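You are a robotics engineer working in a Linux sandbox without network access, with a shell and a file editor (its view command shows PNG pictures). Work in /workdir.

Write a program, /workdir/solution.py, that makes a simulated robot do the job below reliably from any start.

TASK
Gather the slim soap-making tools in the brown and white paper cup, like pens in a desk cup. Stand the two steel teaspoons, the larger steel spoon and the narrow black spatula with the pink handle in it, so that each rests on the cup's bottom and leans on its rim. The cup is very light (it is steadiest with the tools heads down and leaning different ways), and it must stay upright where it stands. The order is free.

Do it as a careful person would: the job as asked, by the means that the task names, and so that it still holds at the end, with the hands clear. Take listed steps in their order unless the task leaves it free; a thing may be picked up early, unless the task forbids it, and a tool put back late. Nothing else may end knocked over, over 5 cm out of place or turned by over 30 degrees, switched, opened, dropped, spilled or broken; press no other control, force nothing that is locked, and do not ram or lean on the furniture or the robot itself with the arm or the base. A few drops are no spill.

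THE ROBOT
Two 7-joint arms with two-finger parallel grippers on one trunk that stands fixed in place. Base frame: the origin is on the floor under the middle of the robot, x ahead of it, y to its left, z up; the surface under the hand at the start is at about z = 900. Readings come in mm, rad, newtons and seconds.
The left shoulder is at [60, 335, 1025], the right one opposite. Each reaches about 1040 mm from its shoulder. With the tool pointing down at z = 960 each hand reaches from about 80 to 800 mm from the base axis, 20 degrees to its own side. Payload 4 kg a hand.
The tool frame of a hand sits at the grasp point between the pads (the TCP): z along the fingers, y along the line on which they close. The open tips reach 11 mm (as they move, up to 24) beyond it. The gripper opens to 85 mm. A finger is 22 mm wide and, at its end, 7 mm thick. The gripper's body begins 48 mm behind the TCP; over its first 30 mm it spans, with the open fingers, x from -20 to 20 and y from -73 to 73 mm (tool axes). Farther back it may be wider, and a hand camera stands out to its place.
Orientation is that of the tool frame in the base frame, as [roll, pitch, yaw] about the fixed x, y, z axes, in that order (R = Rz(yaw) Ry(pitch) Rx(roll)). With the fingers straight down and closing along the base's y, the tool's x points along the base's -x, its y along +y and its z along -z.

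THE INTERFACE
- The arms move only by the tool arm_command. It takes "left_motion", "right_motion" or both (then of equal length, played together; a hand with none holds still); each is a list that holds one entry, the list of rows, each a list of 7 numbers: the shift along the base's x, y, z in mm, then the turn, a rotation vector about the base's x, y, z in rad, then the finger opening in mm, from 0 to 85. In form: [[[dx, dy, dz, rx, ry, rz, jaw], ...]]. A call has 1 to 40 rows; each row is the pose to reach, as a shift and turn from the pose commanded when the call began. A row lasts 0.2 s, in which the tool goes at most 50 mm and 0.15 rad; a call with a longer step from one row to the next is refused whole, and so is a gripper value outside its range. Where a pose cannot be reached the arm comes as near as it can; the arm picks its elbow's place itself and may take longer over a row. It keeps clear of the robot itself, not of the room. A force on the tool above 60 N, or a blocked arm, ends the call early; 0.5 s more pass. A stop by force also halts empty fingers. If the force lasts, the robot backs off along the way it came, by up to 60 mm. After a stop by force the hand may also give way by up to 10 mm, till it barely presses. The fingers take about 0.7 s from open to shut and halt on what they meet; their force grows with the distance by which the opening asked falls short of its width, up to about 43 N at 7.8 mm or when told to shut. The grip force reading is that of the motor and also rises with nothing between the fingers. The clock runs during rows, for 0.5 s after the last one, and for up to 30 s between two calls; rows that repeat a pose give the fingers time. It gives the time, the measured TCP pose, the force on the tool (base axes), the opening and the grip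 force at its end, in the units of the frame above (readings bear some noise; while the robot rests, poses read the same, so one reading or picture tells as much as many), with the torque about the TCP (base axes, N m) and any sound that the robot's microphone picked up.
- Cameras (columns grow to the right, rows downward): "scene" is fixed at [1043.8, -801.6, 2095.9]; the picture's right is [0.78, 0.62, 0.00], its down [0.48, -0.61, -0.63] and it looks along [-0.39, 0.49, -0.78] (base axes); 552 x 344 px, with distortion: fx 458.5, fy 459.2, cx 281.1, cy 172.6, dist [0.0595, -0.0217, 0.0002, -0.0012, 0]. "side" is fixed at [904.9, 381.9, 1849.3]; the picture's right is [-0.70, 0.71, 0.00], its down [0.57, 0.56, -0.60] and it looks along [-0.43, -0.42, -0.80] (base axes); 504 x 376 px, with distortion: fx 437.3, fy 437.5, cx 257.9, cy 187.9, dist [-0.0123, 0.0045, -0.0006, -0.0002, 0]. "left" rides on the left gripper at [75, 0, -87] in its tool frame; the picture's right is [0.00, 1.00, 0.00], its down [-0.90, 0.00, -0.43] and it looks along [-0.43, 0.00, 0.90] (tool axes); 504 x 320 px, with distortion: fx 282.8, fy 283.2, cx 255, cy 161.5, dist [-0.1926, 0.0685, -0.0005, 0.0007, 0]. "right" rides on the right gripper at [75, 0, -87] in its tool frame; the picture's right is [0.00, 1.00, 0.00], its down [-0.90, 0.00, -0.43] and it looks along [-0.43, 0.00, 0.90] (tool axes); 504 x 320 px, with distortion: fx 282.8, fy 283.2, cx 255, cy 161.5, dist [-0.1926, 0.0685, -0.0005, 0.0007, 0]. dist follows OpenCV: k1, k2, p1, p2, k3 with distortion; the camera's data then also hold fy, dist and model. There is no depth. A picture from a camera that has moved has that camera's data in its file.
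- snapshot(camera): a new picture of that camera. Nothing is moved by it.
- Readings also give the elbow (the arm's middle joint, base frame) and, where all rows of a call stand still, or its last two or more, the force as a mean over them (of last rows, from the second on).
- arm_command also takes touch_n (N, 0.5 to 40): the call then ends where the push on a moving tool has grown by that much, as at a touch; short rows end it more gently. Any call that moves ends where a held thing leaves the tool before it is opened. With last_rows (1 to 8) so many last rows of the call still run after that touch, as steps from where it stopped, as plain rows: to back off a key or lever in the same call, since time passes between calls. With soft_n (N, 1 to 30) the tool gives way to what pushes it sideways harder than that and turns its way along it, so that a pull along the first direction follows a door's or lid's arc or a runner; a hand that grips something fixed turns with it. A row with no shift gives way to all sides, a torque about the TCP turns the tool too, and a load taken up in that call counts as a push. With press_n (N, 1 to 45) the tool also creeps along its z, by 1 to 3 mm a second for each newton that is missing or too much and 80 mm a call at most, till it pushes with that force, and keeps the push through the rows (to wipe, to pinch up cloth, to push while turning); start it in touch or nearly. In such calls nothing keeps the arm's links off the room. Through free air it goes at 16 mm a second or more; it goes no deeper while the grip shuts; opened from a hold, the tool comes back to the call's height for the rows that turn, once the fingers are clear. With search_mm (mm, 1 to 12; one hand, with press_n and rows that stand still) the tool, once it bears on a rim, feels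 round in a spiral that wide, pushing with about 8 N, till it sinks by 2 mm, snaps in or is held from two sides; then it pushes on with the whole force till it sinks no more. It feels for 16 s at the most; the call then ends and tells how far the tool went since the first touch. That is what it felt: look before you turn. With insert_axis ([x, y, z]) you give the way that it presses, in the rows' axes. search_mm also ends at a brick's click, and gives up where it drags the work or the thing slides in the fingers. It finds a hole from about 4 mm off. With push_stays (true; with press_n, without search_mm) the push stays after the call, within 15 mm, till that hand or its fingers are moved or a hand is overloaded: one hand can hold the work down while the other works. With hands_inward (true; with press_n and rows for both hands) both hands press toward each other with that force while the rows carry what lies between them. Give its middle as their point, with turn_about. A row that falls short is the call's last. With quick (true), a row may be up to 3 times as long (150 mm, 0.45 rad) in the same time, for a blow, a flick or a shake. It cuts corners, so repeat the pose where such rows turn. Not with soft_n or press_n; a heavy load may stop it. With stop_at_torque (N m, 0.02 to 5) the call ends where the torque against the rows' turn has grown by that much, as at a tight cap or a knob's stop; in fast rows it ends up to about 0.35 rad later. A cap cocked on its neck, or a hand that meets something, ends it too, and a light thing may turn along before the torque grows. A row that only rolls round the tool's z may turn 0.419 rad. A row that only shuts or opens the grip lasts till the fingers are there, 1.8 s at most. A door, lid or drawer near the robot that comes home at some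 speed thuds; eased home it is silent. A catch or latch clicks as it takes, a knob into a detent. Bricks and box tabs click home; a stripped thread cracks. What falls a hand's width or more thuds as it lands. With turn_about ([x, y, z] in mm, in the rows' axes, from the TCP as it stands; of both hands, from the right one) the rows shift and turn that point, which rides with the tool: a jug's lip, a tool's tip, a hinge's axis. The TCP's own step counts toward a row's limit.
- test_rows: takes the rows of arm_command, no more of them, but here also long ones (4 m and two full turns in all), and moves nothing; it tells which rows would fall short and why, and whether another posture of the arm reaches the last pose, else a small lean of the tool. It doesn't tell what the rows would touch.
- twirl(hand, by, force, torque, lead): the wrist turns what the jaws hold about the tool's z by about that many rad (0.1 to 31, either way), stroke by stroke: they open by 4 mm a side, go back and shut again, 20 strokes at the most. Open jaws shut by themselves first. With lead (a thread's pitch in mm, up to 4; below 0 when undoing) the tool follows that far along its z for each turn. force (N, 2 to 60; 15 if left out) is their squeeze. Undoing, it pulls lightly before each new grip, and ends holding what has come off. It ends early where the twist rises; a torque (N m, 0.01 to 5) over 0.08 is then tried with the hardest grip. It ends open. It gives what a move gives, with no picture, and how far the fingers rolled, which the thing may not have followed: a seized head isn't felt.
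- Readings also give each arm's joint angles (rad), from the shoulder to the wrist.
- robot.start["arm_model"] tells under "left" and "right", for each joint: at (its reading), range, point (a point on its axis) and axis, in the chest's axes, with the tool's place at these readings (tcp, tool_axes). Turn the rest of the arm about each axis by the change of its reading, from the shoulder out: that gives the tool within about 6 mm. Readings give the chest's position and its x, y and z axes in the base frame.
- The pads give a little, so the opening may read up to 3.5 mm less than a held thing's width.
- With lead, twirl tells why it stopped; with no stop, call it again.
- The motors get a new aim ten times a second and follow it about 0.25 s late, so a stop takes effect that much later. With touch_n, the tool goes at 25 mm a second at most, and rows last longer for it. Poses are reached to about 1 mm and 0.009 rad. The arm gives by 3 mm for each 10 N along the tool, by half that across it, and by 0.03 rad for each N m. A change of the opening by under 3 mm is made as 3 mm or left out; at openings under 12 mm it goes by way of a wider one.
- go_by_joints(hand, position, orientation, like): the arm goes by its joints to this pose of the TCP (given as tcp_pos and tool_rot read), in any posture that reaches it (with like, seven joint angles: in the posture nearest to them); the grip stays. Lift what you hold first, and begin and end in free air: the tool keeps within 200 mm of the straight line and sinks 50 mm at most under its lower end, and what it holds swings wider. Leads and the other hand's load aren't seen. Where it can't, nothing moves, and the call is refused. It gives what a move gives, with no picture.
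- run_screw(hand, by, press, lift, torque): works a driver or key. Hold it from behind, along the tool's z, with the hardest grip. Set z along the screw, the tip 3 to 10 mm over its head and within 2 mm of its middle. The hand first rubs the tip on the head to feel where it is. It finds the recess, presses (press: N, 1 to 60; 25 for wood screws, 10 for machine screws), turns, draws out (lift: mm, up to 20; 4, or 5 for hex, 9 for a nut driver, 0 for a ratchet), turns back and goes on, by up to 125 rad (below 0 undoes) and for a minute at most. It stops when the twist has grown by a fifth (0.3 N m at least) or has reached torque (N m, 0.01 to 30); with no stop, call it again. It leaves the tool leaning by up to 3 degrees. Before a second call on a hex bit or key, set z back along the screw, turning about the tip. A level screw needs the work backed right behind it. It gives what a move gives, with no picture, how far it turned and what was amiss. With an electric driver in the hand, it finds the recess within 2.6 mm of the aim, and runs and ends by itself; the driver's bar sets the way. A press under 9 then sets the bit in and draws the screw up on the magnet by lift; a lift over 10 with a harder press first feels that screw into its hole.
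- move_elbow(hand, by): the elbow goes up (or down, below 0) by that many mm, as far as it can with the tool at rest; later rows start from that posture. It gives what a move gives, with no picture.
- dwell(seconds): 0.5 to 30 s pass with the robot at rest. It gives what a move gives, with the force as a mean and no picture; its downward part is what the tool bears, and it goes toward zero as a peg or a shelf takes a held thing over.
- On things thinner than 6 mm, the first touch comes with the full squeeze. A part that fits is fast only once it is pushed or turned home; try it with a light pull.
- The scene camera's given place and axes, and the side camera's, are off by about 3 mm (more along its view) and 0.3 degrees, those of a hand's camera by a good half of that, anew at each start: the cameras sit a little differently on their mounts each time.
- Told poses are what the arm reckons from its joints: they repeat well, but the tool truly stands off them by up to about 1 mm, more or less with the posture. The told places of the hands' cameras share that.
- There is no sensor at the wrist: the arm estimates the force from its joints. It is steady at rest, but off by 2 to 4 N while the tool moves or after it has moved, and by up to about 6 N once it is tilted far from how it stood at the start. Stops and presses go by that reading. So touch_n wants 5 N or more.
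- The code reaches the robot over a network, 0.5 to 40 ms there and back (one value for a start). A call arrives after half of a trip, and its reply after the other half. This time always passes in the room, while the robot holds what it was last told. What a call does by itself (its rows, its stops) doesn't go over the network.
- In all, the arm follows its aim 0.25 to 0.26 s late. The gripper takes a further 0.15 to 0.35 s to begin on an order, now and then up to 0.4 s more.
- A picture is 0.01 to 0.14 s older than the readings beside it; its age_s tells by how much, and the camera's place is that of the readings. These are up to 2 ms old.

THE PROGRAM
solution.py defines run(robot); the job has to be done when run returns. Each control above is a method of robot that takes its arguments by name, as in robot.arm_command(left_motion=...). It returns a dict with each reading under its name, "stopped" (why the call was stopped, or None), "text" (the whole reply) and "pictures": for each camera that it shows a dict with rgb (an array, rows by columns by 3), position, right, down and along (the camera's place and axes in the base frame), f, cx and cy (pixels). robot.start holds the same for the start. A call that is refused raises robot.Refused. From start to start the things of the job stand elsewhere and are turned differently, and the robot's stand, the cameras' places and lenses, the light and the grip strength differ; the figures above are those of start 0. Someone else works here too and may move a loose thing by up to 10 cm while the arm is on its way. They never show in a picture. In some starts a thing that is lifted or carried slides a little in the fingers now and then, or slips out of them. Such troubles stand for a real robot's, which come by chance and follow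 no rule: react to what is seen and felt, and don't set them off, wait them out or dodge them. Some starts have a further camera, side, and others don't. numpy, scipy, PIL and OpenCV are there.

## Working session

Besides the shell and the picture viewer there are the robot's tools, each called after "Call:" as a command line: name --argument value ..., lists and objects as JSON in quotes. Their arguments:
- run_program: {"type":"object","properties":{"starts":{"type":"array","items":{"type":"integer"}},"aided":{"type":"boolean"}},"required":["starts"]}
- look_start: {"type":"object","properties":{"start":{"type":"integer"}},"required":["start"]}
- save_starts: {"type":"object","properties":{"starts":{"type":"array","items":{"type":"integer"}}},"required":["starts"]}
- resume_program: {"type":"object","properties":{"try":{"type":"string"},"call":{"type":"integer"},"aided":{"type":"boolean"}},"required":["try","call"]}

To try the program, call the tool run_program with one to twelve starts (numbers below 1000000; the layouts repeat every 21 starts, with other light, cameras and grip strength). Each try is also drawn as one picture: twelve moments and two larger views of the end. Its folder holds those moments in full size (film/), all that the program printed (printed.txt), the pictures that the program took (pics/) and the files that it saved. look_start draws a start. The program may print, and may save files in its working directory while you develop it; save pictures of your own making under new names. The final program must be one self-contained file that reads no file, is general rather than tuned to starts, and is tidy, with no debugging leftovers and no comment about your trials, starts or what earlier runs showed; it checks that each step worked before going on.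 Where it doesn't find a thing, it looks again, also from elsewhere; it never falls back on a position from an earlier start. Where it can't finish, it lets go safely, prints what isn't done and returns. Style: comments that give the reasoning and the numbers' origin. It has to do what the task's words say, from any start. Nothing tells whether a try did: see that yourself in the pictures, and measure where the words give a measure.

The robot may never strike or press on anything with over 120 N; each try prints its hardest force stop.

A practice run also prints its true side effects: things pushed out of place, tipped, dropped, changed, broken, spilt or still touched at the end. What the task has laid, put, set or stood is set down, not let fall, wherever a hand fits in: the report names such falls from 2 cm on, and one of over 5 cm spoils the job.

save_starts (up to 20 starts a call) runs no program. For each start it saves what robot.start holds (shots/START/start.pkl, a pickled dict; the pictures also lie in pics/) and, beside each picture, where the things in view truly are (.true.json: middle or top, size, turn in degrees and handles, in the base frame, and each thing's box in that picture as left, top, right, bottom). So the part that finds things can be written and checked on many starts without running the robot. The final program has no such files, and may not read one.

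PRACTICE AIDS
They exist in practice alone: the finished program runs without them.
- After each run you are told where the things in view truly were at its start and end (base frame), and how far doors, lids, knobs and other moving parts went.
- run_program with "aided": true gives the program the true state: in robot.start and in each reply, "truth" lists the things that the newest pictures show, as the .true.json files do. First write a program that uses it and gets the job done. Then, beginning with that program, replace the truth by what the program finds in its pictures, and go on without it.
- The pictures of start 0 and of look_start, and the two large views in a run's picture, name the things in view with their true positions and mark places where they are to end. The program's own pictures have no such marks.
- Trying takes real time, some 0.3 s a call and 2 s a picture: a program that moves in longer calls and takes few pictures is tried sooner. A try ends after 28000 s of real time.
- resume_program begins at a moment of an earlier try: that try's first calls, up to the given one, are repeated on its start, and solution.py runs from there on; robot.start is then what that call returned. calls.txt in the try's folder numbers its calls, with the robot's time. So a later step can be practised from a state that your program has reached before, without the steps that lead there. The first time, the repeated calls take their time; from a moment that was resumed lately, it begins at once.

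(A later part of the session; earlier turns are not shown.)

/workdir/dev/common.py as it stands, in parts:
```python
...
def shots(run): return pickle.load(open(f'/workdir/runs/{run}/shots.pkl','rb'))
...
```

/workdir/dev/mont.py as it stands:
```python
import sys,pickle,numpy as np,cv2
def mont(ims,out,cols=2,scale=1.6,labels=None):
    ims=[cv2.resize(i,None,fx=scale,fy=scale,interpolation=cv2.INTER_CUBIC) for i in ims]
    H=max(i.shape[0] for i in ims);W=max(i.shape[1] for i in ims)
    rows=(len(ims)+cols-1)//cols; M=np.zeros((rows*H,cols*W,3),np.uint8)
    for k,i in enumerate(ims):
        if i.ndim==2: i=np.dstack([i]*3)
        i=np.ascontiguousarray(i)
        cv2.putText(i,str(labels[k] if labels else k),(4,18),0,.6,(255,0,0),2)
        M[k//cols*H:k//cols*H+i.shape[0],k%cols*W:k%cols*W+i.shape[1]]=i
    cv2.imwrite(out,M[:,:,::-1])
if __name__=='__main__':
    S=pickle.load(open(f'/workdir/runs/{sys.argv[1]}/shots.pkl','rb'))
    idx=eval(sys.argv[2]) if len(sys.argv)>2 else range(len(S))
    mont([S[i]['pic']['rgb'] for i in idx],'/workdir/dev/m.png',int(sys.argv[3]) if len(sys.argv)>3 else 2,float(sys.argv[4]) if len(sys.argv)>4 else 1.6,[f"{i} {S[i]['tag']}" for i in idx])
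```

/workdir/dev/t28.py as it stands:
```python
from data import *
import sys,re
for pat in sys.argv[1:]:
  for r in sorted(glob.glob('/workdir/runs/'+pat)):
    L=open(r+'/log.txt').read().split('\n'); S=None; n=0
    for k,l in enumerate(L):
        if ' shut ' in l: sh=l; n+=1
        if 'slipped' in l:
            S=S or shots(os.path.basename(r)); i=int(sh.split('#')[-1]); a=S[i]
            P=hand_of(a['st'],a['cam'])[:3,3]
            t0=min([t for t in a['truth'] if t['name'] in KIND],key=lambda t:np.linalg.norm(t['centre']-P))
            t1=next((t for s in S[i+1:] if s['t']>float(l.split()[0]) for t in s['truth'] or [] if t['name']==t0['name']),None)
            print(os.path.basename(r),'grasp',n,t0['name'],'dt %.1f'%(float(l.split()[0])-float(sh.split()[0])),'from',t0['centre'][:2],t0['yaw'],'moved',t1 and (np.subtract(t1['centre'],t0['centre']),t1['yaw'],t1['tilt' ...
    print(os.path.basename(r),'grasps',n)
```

```bash
cd /workdir/dev && python - <<'E'
from data import *
for r in sorted(glob.glob('/workdir/runs/01[67]*')):
    S=shots(os.path.basename(r)); print(os.path.basename(r),[(s['shape'][:3],s['st'][s['cam']+'_gripper_force']) for s in S if s['tag']=='shut'][:6])
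E
python t28.py '017*' | cut -c5-150; cat exp3.py; sed -n 1,92p exp_base.py | head -5
```

```text
016_start0 [('tea', 42.3), ('tea', 43.0), ('tea', 43.0), ('lar', 42.9), ('spa', 42.7), ('spa', 42.9)]
016_start14 [('tea', 28.8), ('tea', 28.9), ('tea', 28.6), ('lar', 29.3), ('lar', 28.9), ('lar', 29.3)]
016_start3 [('tea', 25.8), ('tea', 25.7), ('tea', 25.4), ('lar', 25.8), ('lar', 25.6), ('lar', 26.3)]
016_start7 [('tea', 33.2), ('tea', 32.6), ('tea', 33.1), ('lar', 32.3), ('spa', 32.7)]
017_start11 [('tea', 23.6), ('tea', 24.5), ('tea', 24.6), ('tea', 24.7), ('tea', 24.0), ('tea', 24.6)]
017_start12 [('tea', 42.9), ('tea', 43.3), ('tea', 43.4), ('tea', 42.7), ('lar', 43.1), ('lar', 42.7)]
017_start13 [('tea', 32.8), ('tea', 33.3), ('lar', 32.8), ('lar', 33.3), ('spa', 32.7)]
017_start16 [('tea', 35.3), ('tea', 33.4), ('tea', 34.5), ('tea', 34.9), ('tea', 35.0), ('tea', 34.7)]
017_start6 [('tea', 24.6), ('tea', 24.2), ('tea', 24.1), ('tea', 24.7), ('lar', 24.2), ('spa', 24.5)]
017_start9 [('tea', 24.8), ('tea', 24.1), ('tea', 24.7), ('lar', 24.6), ('lar', 25.3), ('spa', 24.3)]
start11 grasp 2 mica spoon dt 2.4 from [530.0, 249.0] -89.0 moved (array([ 0., 10.,  0.]), -89.0, 0) ['row 6']
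start11 grasp 3 mica spoon dt 5.2 from [530.0, 259.0] -89.0 moved (array([-20., -81.,   0.]), -156.0, 13) []
start11 grasp 4 mica spoon dt 7.4 from [510.0, 177.0] -156.0 moved (array([ 101., -236.,    0.]), 179.0, 18) []
start11 grasp 5 teaspoon dt 8.3 from [431.0, 18.0] 177.0 moved (array([45., 96.,  0.]), -89.0, 18) []
start11 grasps 12
start12 grasp 1 mica spoon dt 2.1 from [484.0, 132.0] 4.0 moved (array([-4., -1.,  0.]), 4.0, 3) ['row 4']
start12 grasp 2 mica spoon dt 2.1 from [480.0, 131.0] 4.0 moved (array([-5., -3.,  0.]), 3.0, 5) ['row 4']
start12 grasp 5 spoon dt 2.9 from [502.0, -327.0] 139.0 moved (array([ 50., -46.,   0.]), 136.0, 14) ['row 8']
start12 grasp 10 spoon dt 2.4 from [546.0, -362.0] 45.0 moved (array([ 15., -34.,   0.]), 26.0, 17) ['row 5']
start12 grasps 37
start13 grasps 5
start16 grasp 1 teaspoon dt 7.9 from [427.0, 202.0] -31.0 moved (array([363., -99.,   0.]), -137.0, 18) []
start16 grasp 3 mica spoon dt 9.4 from [530.0, 98.0] 119.0 moved (array([ 65., -29.,   0.]), 9.0, 13) []
start16 grasp 4 mica spoon dt 2.4 from [595.0, 69.0] 9.0 moved (array([-15., -12.,   0.]), 24.0, 13) ['row 5']
start16 grasp 5 mica spoon dt 2.1 from [580.0, 57.0] 23.0 moved (array([-11.,  -8.,   0.]), 29.0, 18) ['row 4']
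start16 grasp 6 mica spoon dt 2.6 from [570.0, 48.0] 29.0 moved (array([-51.,  42.,  -2.]), 58.0, 150) ['row 6']
start16 grasp 7 mica spoon dt 6.2 from [530.0, 82.0] 42.0 moved (array([ 14., -69.,   1.]), -91.0, 176) []
start16 grasp 10 mica spoon dt 2.3 from [582.0, 47.0] -29.0 moved (array([-4.,  6.,  0.]), -30.0, 176) ['row 4']
start16 grasp 11 mica spoon dt 2.9 from [578.0, 54.0] -30.0 moved (array([-25.,   8.,   0.]), -25.0, 176) ['row 7']
start16 grasp 16 spoon dt 2.5 from [626.0, -247.0] -30.0 moved (array([-16.,  12.,   0.]), -30.0, 2) ['row 6']
start16 grasp 17 spoon dt 3.6 from [610.0, -235.0] -30.0 moved (array([64., 45.,  0.]), -36.0, 0) ['row 9']
start16 grasp 19 spoon dt 2.1 from [629.0, -250.0] -29.0 moved (array([-3.,  2.,  0.]), -28.0, 4) ['row 4']
start16 grasp 20 spoon dt 2.3 from [626.0, -248.0] -29.0 moved (array([-9.,  8.,  0.]), -28.0, 14) ['row 5']
start16 grasp 21 spoon dt 2.4 from [617.0, -240.0] -29.0 moved (array([-16.,  -2.,   0.]), -32.0, 17) ['row 5']
start16 grasp 22 spoon dt 8.6 from [601.0, -242.0] -32.0 moved (array([228., 125.,   5.]), -149.0, 117) ['row 1']
start16 grasps 26
start6 grasp 2 mica spoon dt 2.6 from [804.0, 134.0] -4.0 moved (array([-26.,  -4.,   0.]), 10.0, 13) ['row 6']
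start6 grasps 6
start9 grasps 6
def run(robot):
    spy=_Spy(robot)
    try: exp(spy)
    except Exception: _log(traceback.format_exc())
def exp(spy):
    job=Job(spy); sc=job.scene; sc.gap+=500
    def T(n):
        for c in('side','scene'): spy.snapshot(camera=c)
        _SHOTS.clear(); return _TRUTH[n]
    def inhand(arm,n):
        spy.snapshot(camera=arm.side); _SHOTS.clear(); t=_TRUTH[n]
        M=arm.pose@np.linalg.inv(arm.grasp); c=apply(M,np.array([[0,0,{TEASPOON:7,SPOON:9.2}[arm.tool.shape]]]))[0]
        return np.r_[M[:3,:3].T@(t['centre']-c),t['tilt']-np.degrees(np.arccos(M[2,2])),arm.opening]
    job.park(job.arms[0]); job.park(job.arms[1]); arm=job.arms[1]
    for n,tool,L in (('spoon',sc.tools[2],[(-48,38,1),(-38,0,1),(-48,0,1),(-48,38,1),(-38,38,1),(-10,0,1),(-20,20,1),(5,0,1),(-5,-15,-1),(-48,38,1)]),
                     ('teaspoon',sc.tools[0],[(-38,32,1),(-28,0,1),(-38,0,1),(-33,32,1),(-8,0,1),(-15,20,1),(0,0,1),(-5,-15,-1),(-10,45,1),(-38,26,1)])):
        for along,tilt,cam in L:
            t=T(n); tool.spot=np.array([*t['centre'][:2],t['yaw']]); tool.seen=True
            g=grasp_at(along,tilt,cam); hand=flat(tool.spot)@g
            try:
                cost,path,q=plan_pick(sc,arm,tool,g,tool.spot)
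                if not np.isfinite(cost): _log('skip',along,tilt); continue
                job.travel(arm,path[0],q); arm.jaw=PICK_JAW; arm.glide(moved(hand,45*UP),moved(hand,4*UP),step=20)
                arm.glide(moved(hand,-7*UP),step=1.2,touch=True); c=arm.pose[2,3]-hand[2,3]
                hand=moved(hand,(c+TOUCH_BACK)*UP); arm.glide(hand); arm.grip(0); arm.tool,arm.grasp=tool,g; tool.shape.width=arm.opening
                o=[n,along,tilt,'c',c,'t0',t['tilt'],inhand(arm,n)]
                arm.glide(moved(hand,25*UP),step=25); o+=[inhand(arm,n)]
                for k in range(4): arm.glide(moved(hand,70*UP),moved(hand,22*UP),step=49)
                o+=[inhand(arm,n)]
                arm.glide(moved(hand,1*UP),step=4,touch=True); arm.tool=None; arm.grip(PICK_JAW); arm.glide(path[1],path[0])
                _log(*o)
            except Setback as why:
                _log(*o,why); arm.tool=None; arm.glide(moved(arm.pose,90*UP)); 
            spy.dwell(seconds=3)
import time, pickle
CAMR=np.array([[0,1,0],[-.902,0,-.431],[-.431,0,.902]])
def look(pos, target, up=(0,0,1)):
    pos=np.array(pos,float)
    al=np.array(target,float)-pos; al/=np.linalg.norm(al)
```

```bash
cd /workdir/dev; cat build.sh; wc -l a_shapes.py b_vision.py c_arm.py d_plan.py e_job.py z_dev.py; cat a_shapes.py c_arm.py
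```

```text
cd /workdir/dev; cat a_shapes.py b_vision.py c_arm.py d_plan.py e_job.py > core.py; cat core.py z_dev.py > ../solution.py
  130 a_shapes.py
  244 b_vision.py
  195 c_arm.py
  307 d_plan.py
  394 e_job.py
   71 z_dev.py
 1341 total
import cv2
import numpy as np
from scipy import ndimage
from scipy.spatial.transform import Rotation as Rot

TABLE = 900.0
UP = np.array([0.0, 0.0, 1.0])
CAMERA_PLACE = np.array([75.0, 0.0, -87.0])
CAMERA_AXES = np.array([[0, 1, 0], [-0.902, 0, -0.431], [-0.431, 0, 0.902]])
PAD_CLEAR = 0.5
PICK_JAW = 26
TOUCH_BACK = 0.7
REGRASP_COST = 3.0


def unit(v):
    return v / np.linalg.norm(v, axis=-1, keepdims=True)


def heading(azimuth):
    """Level unit vector(s) for an azimuth in degrees."""
    a = np.radians(azimuth)
    return np.stack([np.cos(a), np.sin(a), 0 * a], -1)


def bearing(v):
    return np.degrees(np.arctan2(v[..., 1], v[..., 0]))


def wrap(degrees):
    return (degrees + 180) % 360 - 180


def pose(p, R=np.eye(3)):
    """4 x 4 pose(s) from position(s) and rotation matrix or matrices."""
    p = np.asarray(p, float)
    T = np.zeros(np.broadcast_shapes(p.shape[:-1], R.shape[:-2]) + (4, 4))
    T[..., :3, :3], T[..., :3, 3], T[..., 3, 3] = R, p, 1
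    return T


def turn(axis, degrees):
    return Rot.from_rotvec(np.radians(degrees)[..., None] * np.eye(3)['xyz'.index(axis)]).as_matrix()


def flat(spot):
    """Pose(s) of a thing that lies on the table at (x, y, azimuth)."""
    spot = np.asarray(spot, float)
    return pose(spot * [1, 1, 0] + TABLE * UP, turn('z', spot[..., 2]))


def apply(T, points):
    return points @ np.swapaxes(T[..., :3, :3], -1, -2) + T[..., None, :3, 3]


def moved(T, shift):
    return pose(T[..., :3, 3] + shift, T[..., :3, :3])


def box(x, y, z, step=14):
    """Points on the faces of a box with the given spans."""
    grid = np.stack(np.meshgrid(*[np.linspace(a, b, int((b - a) / step) + 2) for a, b in (x, y, z)], indexing='ij'), -1)
    face = np.ones(grid.shape[:3], bool)
    face[1:-1, 1:-1, 1:-1] = False
    return grid[face]


class Shape:
    """A tool as it lies: x toward its head, z up, origin on the table under its middle."""

    def __init__(self, name, profile, neck, width, holds, scale=1.0, hook=0.0, squeezed=1.0):
        self.name, self.width, self.holds, self.squeezed = name, width, holds, squeezed
        self.x, self.half, self.top = np.array(profile, float).T * scale
        self.neck = neck * scale
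        self.end, self.tip = self.x[0], self.x[-1]
        self.head = (self.neck + self.tip) / 2
        side = np.c_[self.x, self.half, self.top]
        ring = np.vstack([side - np.c_[hook + 0 * self.x, 0 * side[:, 1:]], side[::-1] * [1, -1, 1]])
        length = np.r_[0, np.cumsum(np.linalg.norm(np.diff(ring, axis=0), axis=1))]
        along = lambda s: np.stack([np.interp(s, length, c) for c in ring.T], -1)
        s = np.linspace(1, length[-1] - 1, 140)
        self.outline = along(s)
        self.outward = unit(np.cross(UP, along(s + 1) - along(s - 1)))
        self.weight = 1 + 3 * np.abs(self.outward[:, 0])

    def across(self, x, share, beyond=0.0):
        """Points at stations x, at a share of the half width and so many mm beyond that."""
        y = np.interp(x, self.x, self.half) * share + beyond
        return np.c_[x, y, np.interp(x, self.x, self.top)]


SPOON_PROFILE = [(-69.5, 0, 2), (-68.5, 3, 2), (-65, 4.2, 2), (-52, 4.1, 1.5), (-42, 3.8, 3), (-30, 3.2, 5.5),
                 (-15, 2.6, 8.7), (0, 2, 11.5), (15, 1.9, 13.5), (23, 2.1, 13), (25.5, 3.2, 12), (28, 6.8, 11),
                 (32, 10.7, 11), (38, 13.45, 11), (45, 14.4, 11), (52, 13.6, 11), (60, 11, 11),
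                 (66, 7, 10.5), (69.5, 3, 10.5), (70.3, 0, 10.5)]
SPATULA_PROFILE = [(-117.5, 0, 5), (-116, 4.8, 5), (-111, 8.2, 5), (47.5, 5.5, 5), (51, 14, 3), (53.5, 16.8, 4),
                   (110, 16.8, 4), (115.5, 15, 4), (117.5, 10.5, 4), (117.6, 0, 4)]
TEASPOON = Shape('teaspoon', SPOON_PROFILE, 25, 8, (-38, -10))
SPOON = Shape('larger spoon', SPOON_PROFILE, 25, 10.8, (-46, -10), 1.35)
SPATULA = Shape('spatula', SPATULA_PROFILE, 47.5, 14, (-45, 15, -30), hook=(0, 0, 0, -0.5, 8.5, 8.5, 0, 0, 0, 0), squeezed=0.915)

CUP_HEIGHT, CUP_FLOOR = 112.0, 5.0
CUP_BANDS = ((23, 41), (70, 88))


def cup_wall(azimuth, height):
    """Points on the cup's outside, from its foot's middle."""
    height = np.asarray(height, float)[..., None]
    return heading(azimuth) * (30.7 + 12.5 * height / CUP_HEIGHT) + height * UP


def finger_boxes(opening):
    """One finger and its linkage as boxes in the tool frame."""
    g = opening / 2
    tip = 24 - 13 * (opening / 85) ** 2
    parts = [((-11, 11), (g, g + 7), (tip - 38, tip)), ((-11, 11), (g + 7, g + 14), (tip - 38, tip - 7)),
             ((-19, 19), (g * 0.6, g + 20), (-50, tip - 37))]
    for t in np.linspace(0, 1, 5):
        y, z = (1 - t) * (g + 30) + t * (62 + g / 4), (1 - t) * (tip - 44) - t * 62
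        parts.append(((-14, 14), (y - 18, y), (z - 12, z)))
    return parts


def hand_points(opening):
    """Points on the gripper, its camera and the wrist, in the tool frame."""
    finger = np.vstack([box(*part, step=40) for part in finger_boxes(opening)])
    wrist = [heading(np.arange(0, 360, 36.0)) * 44 + z * UP for z in range(-95, -340, -35)]
    return np.vstack([finger, finger * [1, -1, 1], box((-19, 19), (-42, 42), (-92, -48), 45), *wrist,
                      box((64, 100), (-20, 20), (-118, -82), 25), box((44, 80), (-20, 20), (-170, -130), 45),
                      box((-55, -28), (-18, 18), (-120, -78), 45)])


def spin(axis, angle):
    """Rotation matrices about y or z, for an array of angles in rad."""
    i, j, k = (2, 0, 1) if axis == 'y' else (0, 1, 2)
    R = np.zeros(np.shape(angle) + (3, 3))
    R[..., i, i] = R[..., j, j] = np.cos(angle)
    R[..., j, i], R[..., i, j], R[..., k, k] = np.sin(angle), -np.sin(angle), 1
    return R


def between(a, b, shares):
    """Poses on the straight way from a to b."""
    shares = np.asarray(shares, float)[:, None]
    swing = Rot.from_matrix(b[:3, :3] @ a[:3, :3].T).as_rotvec()
    return pose(a[:3, 3] + shares * (b - a)[:3, 3], Rot.from_rotvec(shares * swing).as_matrix() @ a[:3, :3])


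def apart(a, b):
    """Distance (mm) and angle (rad) between two poses."""
    return np.linalg.norm((b - a)[:3, 3]), Rot.from_matrix(b[:3, :3] @ a[:3, :3].T).magnitude()


def chain(waypoints, mm, rad):
    """Poses in steps of at most so many mm and rad along the waypoints, without the first."""
    legs = []
    for a, b in zip(waypoints, waypoints[1:]):
        n = int(max(np.divide(apart(a, b), (mm, rad)))) + 1
        legs.append(between(a, b, np.arange(1, n + 1) / n))
    return np.concatenate(legs)


def pointing(azimuth, tilt):
    """Fingers tilted from straight down toward an azimuth, with the camera on that side."""
    return turn('z', np.asarray(azimuth, float)) @ turn('y', -np.asarray(tilt, float)) @ turn('x', np.array(180.0))


class Linkage:
    """The arm as ball, hinge and ball."""

    SWIVELS = np.radians(np.arange(-60, 61, 12.0))

    def __init__(self, start, side):
        model = start['arm_model'][side]
        points = np.array(model['point'] + [model['tcp']]) @ np.array(start['chest axes']) + start['chest position']
        self.shoulder = points[1]
        limbs = np.diff(points[1::2], axis=0)
        self.upper, self.fore, self.hand = np.linalg.norm(limbs, axis=1)
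        self.sense = np.ones(7)
        self.sense[::2] = np.sign((np.vstack([-UP, limbs]) * (np.array(model['axis'])[::2] @ start['chest axes'])).sum(1))
        self.low, self.high = np.array(model['range'], float).T
        self.low[3] = 0.25

    def forward(self, q):
        upper = spin('z', -q[..., 0]) @ spin('y', q[..., 1])
        fore = upper @ spin('z', q[..., 2]) @ spin('y', q[..., 3])
        R = fore @ spin('z', q[..., 4]) @ spin('y', q[..., 5]) @ spin('z', q[..., 6] + np.pi)
        return pose(self.shoulder + self.upper * upper[..., 2] + self.fore * fore[..., 2] + self.hand * R[..., 2], R)

    def postures(self, T):
        """Joint angles and their strain for each elbow place and both wrist bends: [..., posture, joint]."""
        T = T[..., None, :, :]
        line = T[..., :3, 3] - self.hand * T[..., :3, 2] - self.shoulder
        span = np.linalg.norm(line, axis=-1, keepdims=True)
        line = line / span
        left = unit(np.cross(UP, line))
        out = np.cos(self.SWIVELS)[:, None] * np.cross(line, left) + np.sin(self.SWIVELS)[:, None] * left
        cos = ((self.upper ** 2 + span ** 2 - self.fore ** 2) / (2 * self.upper * span)).clip(-1, 1)
        upper, hinge = cos * line + np.sqrt(1 - cos ** 2) * out, np.cross(out, line)
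        q4 = np.arccos(((span[..., 0] ** 2 - self.upper ** 2 - self.fore ** 2) / (2 * self.upper * self.fore)).clip(-1, 1))
        ahead = np.where((upper[..., :2] * line[..., :2]).sum(-1) < 0, -1, 1)
        q1, q2 = -np.arctan2(ahead * upper[..., 1], ahead * upper[..., 0]), ahead * np.arccos(upper[..., 2].clip(-1, 1))
        R = spin('z', -q1) @ spin('y', q2)
        q3 = np.arctan2(-(hinge * R[..., 0]).sum(-1), (hinge * R[..., 1]).sum(-1))
        M = np.swapaxes(R @ spin('z', q3) @ spin('y', q4), -1, -2) @ T[..., :3, :3]
        q = np.concatenate([np.stack(np.broadcast_arrays(
            q1, q2, q3, q4, np.arctan2(s * M[..., 1, 2], s * M[..., 0, 2]), s * np.arccos(M[..., 2, 2].clip(-1, 1)),
            np.arctan2(-s * M[..., 2, 1], s * M[..., 2, 0])), -1) for s in (1, -1)], -2)
        room = np.minimum(q - self.low, self.high - q)
        elbow = np.tile(self.shoulder[2] + self.upper * upper[..., 2], 2)
        strain = ((1 - room / 0.45).clip(0) ** 2).sum(-1) * 2 + (1 - np.abs(q[..., 5]) / 0.4).clip(0) ** 2 * 2 \
            + 0.5 * np.tile(self.SWIVELS, 2) ** 2 + 0.3 * (np.abs(q[..., 4]) - 1.6).clip(0)
        return q, np.where((room.min(-1) > 0.08) & (elbow > TABLE + 270), strain, np.inf)

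    def follow(self, path):
        """Like postures, for paths [..., step]: the angles at each step, and the worst strain of keeping to one posture."""
        q, strain = self.postures(path)
        jump = np.abs(np.diff(q[..., 4:], axis=-3)).max((-1, -3), initial=0)
        return q, np.where(jump < 1.2, strain.max(-2), np.inf)


class Setback(Exception):
    """A step did not work; the job looks again and goes on."""


class Slip(Setback):
    """The held tool has left the fingers."""


class Arm:
    """One arm with its gripper and camera."""

    def __init__(self, robot, side):
        self.robot, self.side = robot, side
        self.linkage = Linkage(robot.start, side)
        self.note(robot.start)
        self.mount = fit_mount(robot.start['pictures'][side], self.pose, self.opening)
        self.jaw = 85.0
        self.tool = None
        self.first_grasp = self.grasp = None
        self.first_opening = 0.0

    def note(self, reply):
        self.pose = pose(reply[self.side + '_tcp_pos'], Rot.from_euler('xyz', reply[self.side + '_tool_rot']).as_matrix())
        self.joints = np.array(reply[self.side + '_joint angles']) * self.linkage.sense
        self.opening = reply[self.side + '_opening']
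        self.stopped = reply.get('stopped')

    def rows(self, poses):
        swings = Rot.from_matrix(poses[:, :3, :3] @ self.pose[:3, :3].T).as_rotvec()
        rows = np.c_[poses[:, :3, 3] - self.pose[:3, 3], swings, np.full(len(poses), self.jaw)]
        return {self.side + '_motion': [rows.tolist()]}

    def reaches(self, *waypoints):
        """Whether the robot itself finds the straight ways through these poses in reach."""
        reply = self.robot.test_rows(**self.rows(chain([self.pose, *waypoints], 150, 0.5)))
        return 'fall short' not in reply['text']

    def glide(self, *waypoints, step=35, touch=False):
        """Move in straight lines, so many mm a row. With touch, a contact ends it, and True tells so."""
        poses = chain([self.pose, *waypoints], step, 0.11)
        for first in range(0, len(poses), 40):
            guard = {'touch_n': 6} if touch else {}
            self.note(self.robot.arm_command(**self.rows(poses[first:first + 40]), **guard))
            self.check_hold()
            if self.stopped and touch:
                return True
            if self.stopped:
                raise Setback(f'the {self.side} arm was stopped: {self.stopped}')
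        mm, rad = apart(self.pose, waypoints[-1])
        short = mm > 5 or rad > 0.04
        if short and not touch:
            raise Setback(f'the {self.side} arm fell short of a pose')
        return short

    def swing(self, target, joints):
        """Move by the joints to a pose, in the posture nearest to the given one."""
        try:
            self.note(self.robot.go_by_joints(hand=self.side, position=target[:3, 3].tolist(),
                                              orientation=Rot.from_matrix(target[:3, :3]).as_euler('xyz').tolist(),
                                              like=(joints * self.linkage.sense).tolist()))
        except self.robot.Refused:
            return self.glide(*self.linkage.forward(np.linspace(self.joints, joints, 10)[1:-1]), target)
        self.check_hold()
        if self.stopped:
            raise Setback(f'the {self.side} arm was stopped: {self.stopped}')

    def grip(self, jaw, rows=2):
        self.jaw = float(jaw)
        self.note(self.robot.arm_command(**self.rows(np.array([self.pose] * rows))))

    def take(self, tool, grasp):
        self.tool, tool.seen = tool, False
        self.first_grasp = self.grasp = grasp
        self.first_opening = self.opening

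    def on_edge(self):
        """Whether the flat handle has turned on edge in the fingers."""
        return self.opening < 0.62 * self.first_opening

    def check_hold(self):
        """Empty fingers close to 0 mm. A handle that has turned on edge is still held, at 2.7 mm (spoons)."""
        tool = self.tool
        if not tool:
            return
        if 'left the tool' in (self.stopped or ''):
            self.grip(0)
        if self.opening < 0.8:
            self.tool, tool.spot = None, np.r_[(self.pose @ np.linalg.inv(self.grasp))[:2, 3], 0]
            raise Slip(f'the {tool.shape.name} slipped out of the fingers')

    def view(self):
        picture = self.robot.snapshot(camera=self.side)['pictures'][self.side]
        return View(picture, self.pose, self.mount, self.opening)

    def refit(self, view):
        """Update the grasp from a view, with the fingers unmasked: a spoon's end shows between them."""
        self.grasp = fit_held(View(view.lens, self.pose, self.mount), self.tool.shape, self.pose, self.first_grasp)

    def body(self, hands):
        """Points of the hand and of what it holds, at the given poses of the hand."""
        points = hand_points(self.opening)
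        if self.tool:
            points = np.vstack([points, apply(np.linalg.inv(self.grasp), self.tool.shape.outline[::4])])
        return apply(hands, points)
```

```bash
cd /workdir/dev; cat d_plan.py
```

```text
class Tool:
    """One of the four tools: where it lies, or how it stands in the cup."""

    def __init__(self, shape):
        self.shape = shape
        self.spot = None
        self.seen = False
        self.lost = False
        self.stands = None

    def rods(self):
        """Handle and head as (end, end, radius)."""
        shape = self.shape
        T = flat(self.spot) if self.stands is None else self.stands
        head = shape.half.max()
        a, b, c, d = apply(T, shape.across(np.array([shape.end + 4, shape.neck, shape.neck + head, shape.tip - head]), 0))
        return [(a, b, shape.width / 2 + 2)] + [(c, d, head)] * (self.stands is None)


def rod_distance(points, a, b, radius):
    share = ((points - a) @ (b - a) / ((b - a) @ (b - a))).clip(0, 1)
    return np.linalg.norm(points - a - share[..., None] * (b - a), axis=-1) - radius


class Scene:
    """The cup, the tools and the footprints of everything else on the table."""

    STEP = 5
    TALLEST = 180

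    def __init__(self):
        self.tools = [Tool(shape) for shape in (TEASPOON, TEASPOON, SPOON, SPATULA)]
        self.cup = None
        self.grid = table_grid(self.STEP)
        self.gap = np.zeros(self.grid.shape[:2])
        self.edge = 0.0
        self.doubt = 0.0
        self.dice = np.random.default_rng(0)

    def whim(self, *shape):
        """Random costs that grow with each setback, so that a plan that failed is not simply made again."""
        return self.doubt * self.dice.random(shape)

    def lying(self):
        return [tool for tool in self.tools if tool.seen and tool.stands is None]

    def move_cup(self, place):
        for tool in self.tools:
            if tool.stands is not None:
                tool.stands = moved(tool.stands, np.r_[place - self.cup, 0])
        self.cup = place

    def map_clutter(self, views):
        foot, layers = np.r_[self.cup, TABLE], []
        for view in views:
            beyond = view.pos + (foot + CUP_HEIGHT * UP - view.pos) / (1 - CUP_HEIGHT / (view.pos[2] - TABLE))
            layer = np.array([view.at(image, self.grid) for image in (shade(view), view.colour)])
            layers.append(np.where(rod_distance(self.grid, foot, beyond, 62) > 0, layer, np.nan))
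        from_cup = np.linalg.norm(self.grid - foot, axis=-1)
        dark, coloured = np.ma.median(np.ma.masked_invalid(layers), axis=0).filled(np.nan) > 0.12
        unseen = np.isnan(layers).all((0, 1)) & (from_cup > 160)
        taken = dark | ndimage.binary_opening(coloured, np.ones((9, 9))) | unseen
        middle = np.abs(self.grid[0, :, 1]) < 350
        front = np.argmax(ndimage.minimum_filter1d(1 - taken[:, middle].mean(1), 9, origin=-4) > 0.6)
        self.edge = self.grid[front, 0, 0]
        taken[:front + 2] = False
        taken &= from_cup > 80
        for tool in self.lying():
            for rod in tool.rods():
                taken &= rod_distance(self.grid, *rod) > 16
        taken = ndimage.binary_opening(ndimage.binary_closing(taken, iterations=2), iterations=3)
        taken = ndimage.binary_fill_holes(taken)
        self.gap = self.STEP * (ndimage.distance_transform_edt(~taken) - ndimage.distance_transform_edt(taken))

    def gap_under(self, points):
        cells = np.rint((points - self.grid[0, 0]) / self.STEP).astype(int)
        return self.gap[cells[..., 0].clip(0, self.gap.shape[0] - 1), cells[..., 1].clip(0, self.gap.shape[1] - 1)]

    def from_clutter(self, points):
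        return np.maximum(self.gap_under(points), points[..., 2] - TABLE - self.TALLEST).min(-1)

    def fall_risk(self, hands, grasp):
        """For a tool that would slip here: 0 over bare table, 1 over the table's edge, other things or the cup."""
        middle = (hands @ np.linalg.inv(grasp))[..., :3, 3]
        room = [middle[..., 0] - self.edge, self.gap_under(middle) + 40, np.linalg.norm(middle[..., :2] - self.cup, axis=-1)]
        return (1 - np.min(room, 0) / 100).clip(0, 2)

    def from_things(self, points, but=None):
        room = np.full(points.shape[:-1], np.inf)
        if self.cup is not None:
            room = np.maximum(np.linalg.norm(points[..., :2] - self.cup, axis=-1) - 45, points[..., 2] - TABLE - CUP_HEIGHT)
        for tool in self.tools:
            if tool is not but and (tool.seen or tool.stands is not None):
                for rod in tool.rods():
                    room = np.minimum(room, rod_distance(points, *rod))
        return room.min(-1)

    def clearance(self, points, but=None):
        return np.minimum(self.from_clutter(points), self.from_things(points, but))


def crowding(clearance, wanted):
    """Cost of a clearance under the wanted one: about 1 at two thirds of it, 9 at none."""
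    return (3 * (1 - clearance / wanted)).clip(0) ** 2


def cheapest(arm, paths, costs):
    """Of paths [n, step] with their costs, the best one: (cost, index, joint angles at its first pose)."""
    q, strain = arm.linkage.follow(paths)
    total = strain + costs[:, None] + 0.02 * np.abs(q[:, 0] - arm.joints).sum(-1)
    i, k = np.unravel_index(total.argmin(), total.shape)
    return total[i, k], i, q[i, 0, k]


def looking(target, R, distance, aim=(0, 0)):
    """The pose, turned as R, from which the hand's camera has the target so far off, at an aim right of and under its axis."""
    return pose(target - R @ (CAMERA_PLACE + distance * unit(np.array([*aim, 1]) @ CAMERA_AXES)), R)


def grasp_at(along, tilt, camera=1):
    """The hand's pose in the frame of a lying tool."""
    R = pointing(0, tilt) if camera > 0 else pointing(180, -tilt)
    corner = -11 * R[:, 0] * np.sign(R[2, 0] + 1e-6)
    return pose(np.array([along, 0, PAD_CLEAR]) - 24 * R[:, 2] - corner, R)


def pick_paths(arm, hands, ease, pull):
    """Hover, look and grasp pose over each of the grasps; the hover is eased toward a tilt that suits the arm."""
    outward = unit((hands[:, :3, 3] - arm.linkage.shoulder) * [1, 1, 0])
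    swing = np.cross(hands[:, :3, 2], unit(0.5 * outward - UP)) * ease
    hover = pose(hands[:, :3, 3] + (150 + 60 * ease) * UP - pull * outward, Rot.from_rotvec(swing).as_matrix() @ hands[:, :3, :3])
    return np.stack([hover, moved(hands, 45 * UP), hands], 1)


def pick_crowding(scene, tool, paths, grasp):
    hands = np.concatenate([paths, (paths[:, :1] + paths[:, 1:2]) / 2], 1)
    points = apply(hands, hand_points(PICK_JAW))
    load = apply(hands[:, [0, 3]] @ np.linalg.inv(grasp), tool.shape.outline[::6])
    return crowding(scene.from_clutter(points).min(1), 45) + 2 * crowding(scene.from_things(points, tool).min(1), 25) \
        + 0.5 * crowding(scene.clearance(load, tool).min(1), 20) + scene.fall_risk(paths[:, 0], grasp)


def plan_pick(scene, arm, tool, grasp, spot):
    """The best way down to a grasp of the tool at a spot: (cost, path, joint angles at the hover)."""
    kinds = [(ease, pull) for ease in (0, 0.4, 0.8) for pull in (0, 70, -70)]
    paths = np.concatenate([pick_paths(arm, flat([spot]) @ grasp, *kind) for kind in kinds])
    costs = pick_crowding(scene, tool, paths, grasp) + [0.3 * ease + abs(pull) / 300 for ease, pull in kinds] + scene.whim(len(kinds))
    cost, i, q = cheapest(arm, paths, costs)
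    return cost, paths[i], q


def frame(a, b):
    a = unit(a)
    b = unit(b - a * (a @ b))
    return np.c_[a, b, np.cross(a, b)]


class Slot:
    """A tool's place in the cup."""

    def __init__(self, shape, foot, lean, azimuth, gap, twists, tilts):
        self.shape, self.foot, self.lean, self.azimuth = shape, np.array([*foot, 0.0]), lean, azimuth
        self.gap, self.twists, self.tilts = gap, twists, tilts

    def turned(self, by, mirror):
        foot = turn('z', np.array(by)) @ (self.foot * [1, mirror, 0])
        return Slot(self.shape, foot[:2], by + mirror * self.lean, by + mirror * self.azimuth, self.gap, self.twists, self.tilts)

    def tool_pose(self, cup, twist, gap, lift):
        """The tool with its tip so far over the floor and its handle so far from the rim."""
        shape, azimuth = self.shape, self.azimuth + twist
        edgewise = abs(np.sin(np.radians(self.lean - azimuth)))
        rise = heading(self.lean) * (41.5 - gap - edgewise * shape.width / 2) + (111 - CUP_FLOOR) * UP - self.foot
        tip, touch = shape.across(np.array([shape.tip, shape.tip - np.linalg.norm(rise)]), 0)
        touch[2] -= 2 * np.cos(np.radians(self.lean - azimuth))
        R = frame(rise, heading(azimuth)) @ frame(touch - tip, -UP).T
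        lowest = ((shape.outline - tip) @ R.T)[:, 2].min()
        return pose(np.r_[cup, TABLE + CUP_FLOOR + lift - lowest] + self.foot - R @ tip, R)

    def way_in(self, cup, twist, rear):
        """The tool's poses over the rim, half way down and at the end; over the rim its handle is drawn back."""
        end = self.tool_pose(cup, twist, self.gap, 2.5)
        foot = np.r_[cup, TABLE + CUP_FLOOR] + self.foot
        back = Rot.from_rotvec(np.radians(rear) * heading(self.azimuth + twist - 90)).as_matrix()
        return np.array([pose(foot + 130 * UP, back) @ pose(-foot) @ end, moved(end, 45 * UP), end])

    def ways(self, cup):
        kinds = [(twist, rear) for twist in self.twists for rear in (0, 10, 20)]
        return kinds, np.array([self.way_in(cup, *kind) for kind in kinds]), np.array([abs(t) / 15 + r / 40 for t, r in kinds])


SLOTS = [Slot(TEASPOON, (13, 10), 28, 22, 12, (0, -10, 10), (32, 26, 38)),
         Slot(TEASPOON, (4, -10.5), -29, -19, 12, (0, -10, 10), (32, 26, 38)),
         Slot(SPOON, (-16, 1), 192, 6, 5, (0, -10, 10), (38, 32, 44, 26)),
         Slot(SPATULA, (-1, -6), 81, -12, 5, (0, -5, 5), (35, 29, 41, 23))]


def entry_costs(scene, arm, slot):
    """For each tilt of the grasp, the cost of the best way into the slot."""
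    _, ways, costs = slot.ways(scene.cup)
    result = {}
    for rank, tilt in enumerate(slot.tilts):
        hands = ways @ grasp_at(slot.shape.holds[0], tilt)
        tight = crowding(scene.from_clutter(apply(hands, hand_points(15))).min(1), 40)
        result[tilt] = (arm.linkage.follow(hands)[1].min(-1) + costs + tight).min() + 0.15 * rank
    return result


def plan_entry(scene, arm, slot, here=False):
    """The way from a look at the cup into the slot: (cost, hand's path, joint angles at the look, twist)."""
    kinds, ways, costs = slot.ways(scene.cup)
    grasp = arm.grasp
    middle = np.r_[scene.cup, TABLE + CUP_HEIGHT / 2]
    looks = [(arm.pose, 0)] if here else [
        (looking(middle, pointing(slot.azimuth + 180, -tilt), far, (side, -0.16)), far / 150 + abs(tilt - 22) / 40)
        for tilt in (12, 22, 32, 42) for far in (300, 350, 400, 460) for side in (0.33, -0.33)]
    load = np.vstack([hand_points(slot.shape.width), apply(np.linalg.inv(grasp), slot.shape.outline[::4])])
    paths, totals, twists = [], [], []
    for look, price in looks:
        price += crowding(scene.clearance(apply(look, load), arm.tool), 50) + 2 * scene.fall_risk(look, grasp)
        for (twist, _), way, cost in zip(kinds, ways @ grasp, costs):
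            leg = between(look, way[0], np.linspace(0, 1, 7))
            paths.append(np.concatenate([leg, way[1:]]))
            totals.append(price + cost)
            twists.append(twist)
    paths, totals = np.array(paths), totals + scene.whim(len(totals))
    totals += 3 * crowding(scene.from_things(apply(paths[:, :7], load), arm.tool).min(1), 20)
    totals += crowding(scene.from_clutter(apply(paths, load)).min(1), 40)
    cost, i, q = cheapest(arm, paths[:, [0, 2, 4, 6, 7, 8]], totals)
    return cost, paths[i, [0, 6, 7, 8]], q, twists[i]


def direct_plans(scene, arms, tool, slot, picks):
    """(cost, arm, tilt) of taking the tool as it lies and standing it in the slot."""
    return [(cost + picks(tool, arm, tilt), arm, tilt) for arm in arms for tilt, cost in entry_costs(scene, arm, slot).items()]


def plan_layout(scene, arms):
    """The slots turned and mirrored so that the arms reach them best, with the fewest regrasps."""
    known = {}

    def picks(tool, arm, tilt):
        if (tool, arm, tilt) not in known:
            known[tool, arm, tilt] = min(plan_pick(scene, arm, tool, grasp_at(tool.shape.holds[0], tilt), tool.spot)[0], REGRASP_COST)
        return known[tool, arm, tilt]

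    def cost(slots):
        each = [[min(plan[0] for plan in direct_plans(scene, arms, tool, slot, picks)) if tool.seen else 0
                 for tool in scene.tools if tool.shape is slot.shape] for slot in slots]
        each = [np.minimum(costs, 100) for costs in each]
        return min(each[0] + each[1][::-1]) + each[2][0] + each[3][0]

    layouts = [[slot.turned(by, mirror) for slot in SLOTS] for by in np.arange(-60, 61, 10.0) for mirror in (1, -1)]
    return min(layouts, key=cost)


def plan_rest(scene, arm, tool, grasp, takers):
    """A free spot where the arm can lay the tool down and one of the takers (arm, tilt, cost) can take it: (cost, spot)."""
    x, y, azimuth = np.meshgrid(np.arange(380, 800, 50.0), np.arange(-450, 451, 50.0), np.arange(-180, 180, 30.0))
    spots = np.c_[x.ravel(), y.ravel(), azimuth.ravel()]
    outline = apply(flat(spots), tool.shape.outline[::6])
    room = np.minimum(scene.clearance(outline, tool), outline[..., 0].min(1) - scene.edge - 25)
    near = np.linalg.norm(spots[:, :2] - arm.linkage.shoulder[:2], axis=1) < 750
    spots, room = spots[near & (room > 30)], room[near & (room > 30)]
    if not len(spots):
        return np.inf, None

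    def cost_with(arm, grasp):
        paths = pick_paths(arm, flat(spots) @ grasp, 0.4, 0)
        cost = arm.linkage.follow(paths)[1].min(-1)
        fit = cost < 2
        cost[fit] += pick_crowding(scene, tool, paths[fit], grasp)
        return np.where(fit, cost, np.inf)

    take = np.full(len(spots), 2.0 * REGRASP_COST)
    for taker, tilt, cost in takers:
        take = np.minimum(take, cost_with(taker, grasp_at(tool.shape.holds[0], tilt)) + cost)
    total = cost_with(arm, grasp) + take + 0.3 * crowding(room, 90) + np.linalg.norm(spots[:, :2] - tool.spot[:2], axis=1) / 500 \
        + np.abs(wrap(spots[:, 2] - tool.spot[2])) / 400 + np.linalg.norm(spots[:, :2] - [550, 0], axis=1) / 1000
    return total.min(), spots[total.argmin()]


def plan_route(scene, arm, goal):
    """A clear way by the joints to a goal posture: (mm of clearance that it lacks, postures from here to there)."""
    def judge(q):
        hands = arm.linkage.forward(q)
        points = arm.body(hands)
        room = np.minimum(scene.clearance(points, arm.tool), points[..., 2].min(-1) - TABLE - 20)
        risk = scene.fall_risk(hands, arm.grasp) if arm.tool else 0 * room
        return hands[..., :3, 3], room.min(-1), risk.max(-1)

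    start, shares = arm.joints, np.linspace(0, 1, 12)[:, None]
    _, end_room, end_risk = judge(np.array([start, goal]))
    middle, options = (start + goal) / 2, []
    for spread, n in ((0, 1), (0.15, 40), (0.35, 80), (0.6, 80)):
        vias = (middle + spread * scene.dice.normal(size=(n, 7))).clip(arm.linkage.low + 0.1, arm.linkage.high - 0.1)[:, None]
        places, room, risk = judge(np.concatenate([start + shares * (vias - start), vias + shares * (goal - vias)], 1))
        lack = (min(40, end_room - 3) - room).clip(0) + 50 * (places[..., 0].min(1) < 200)
        fault = lack + 10 * (risk - end_risk - 0.15).clip(0)
        cost = fault + np.linalg.norm(np.diff(places, axis=1), axis=-1).sum(1) / 500 + np.abs(vias[:, 0] - middle).sum(1) / 3
        i = cost.argmin()
        options.append((cost[i], lack[i], [start, vias[i, 0], goal] if spread else [start, goal]))
        if fault[i] == 0:
            break
    return min(options, key=lambda option: option[0])[1:]
```

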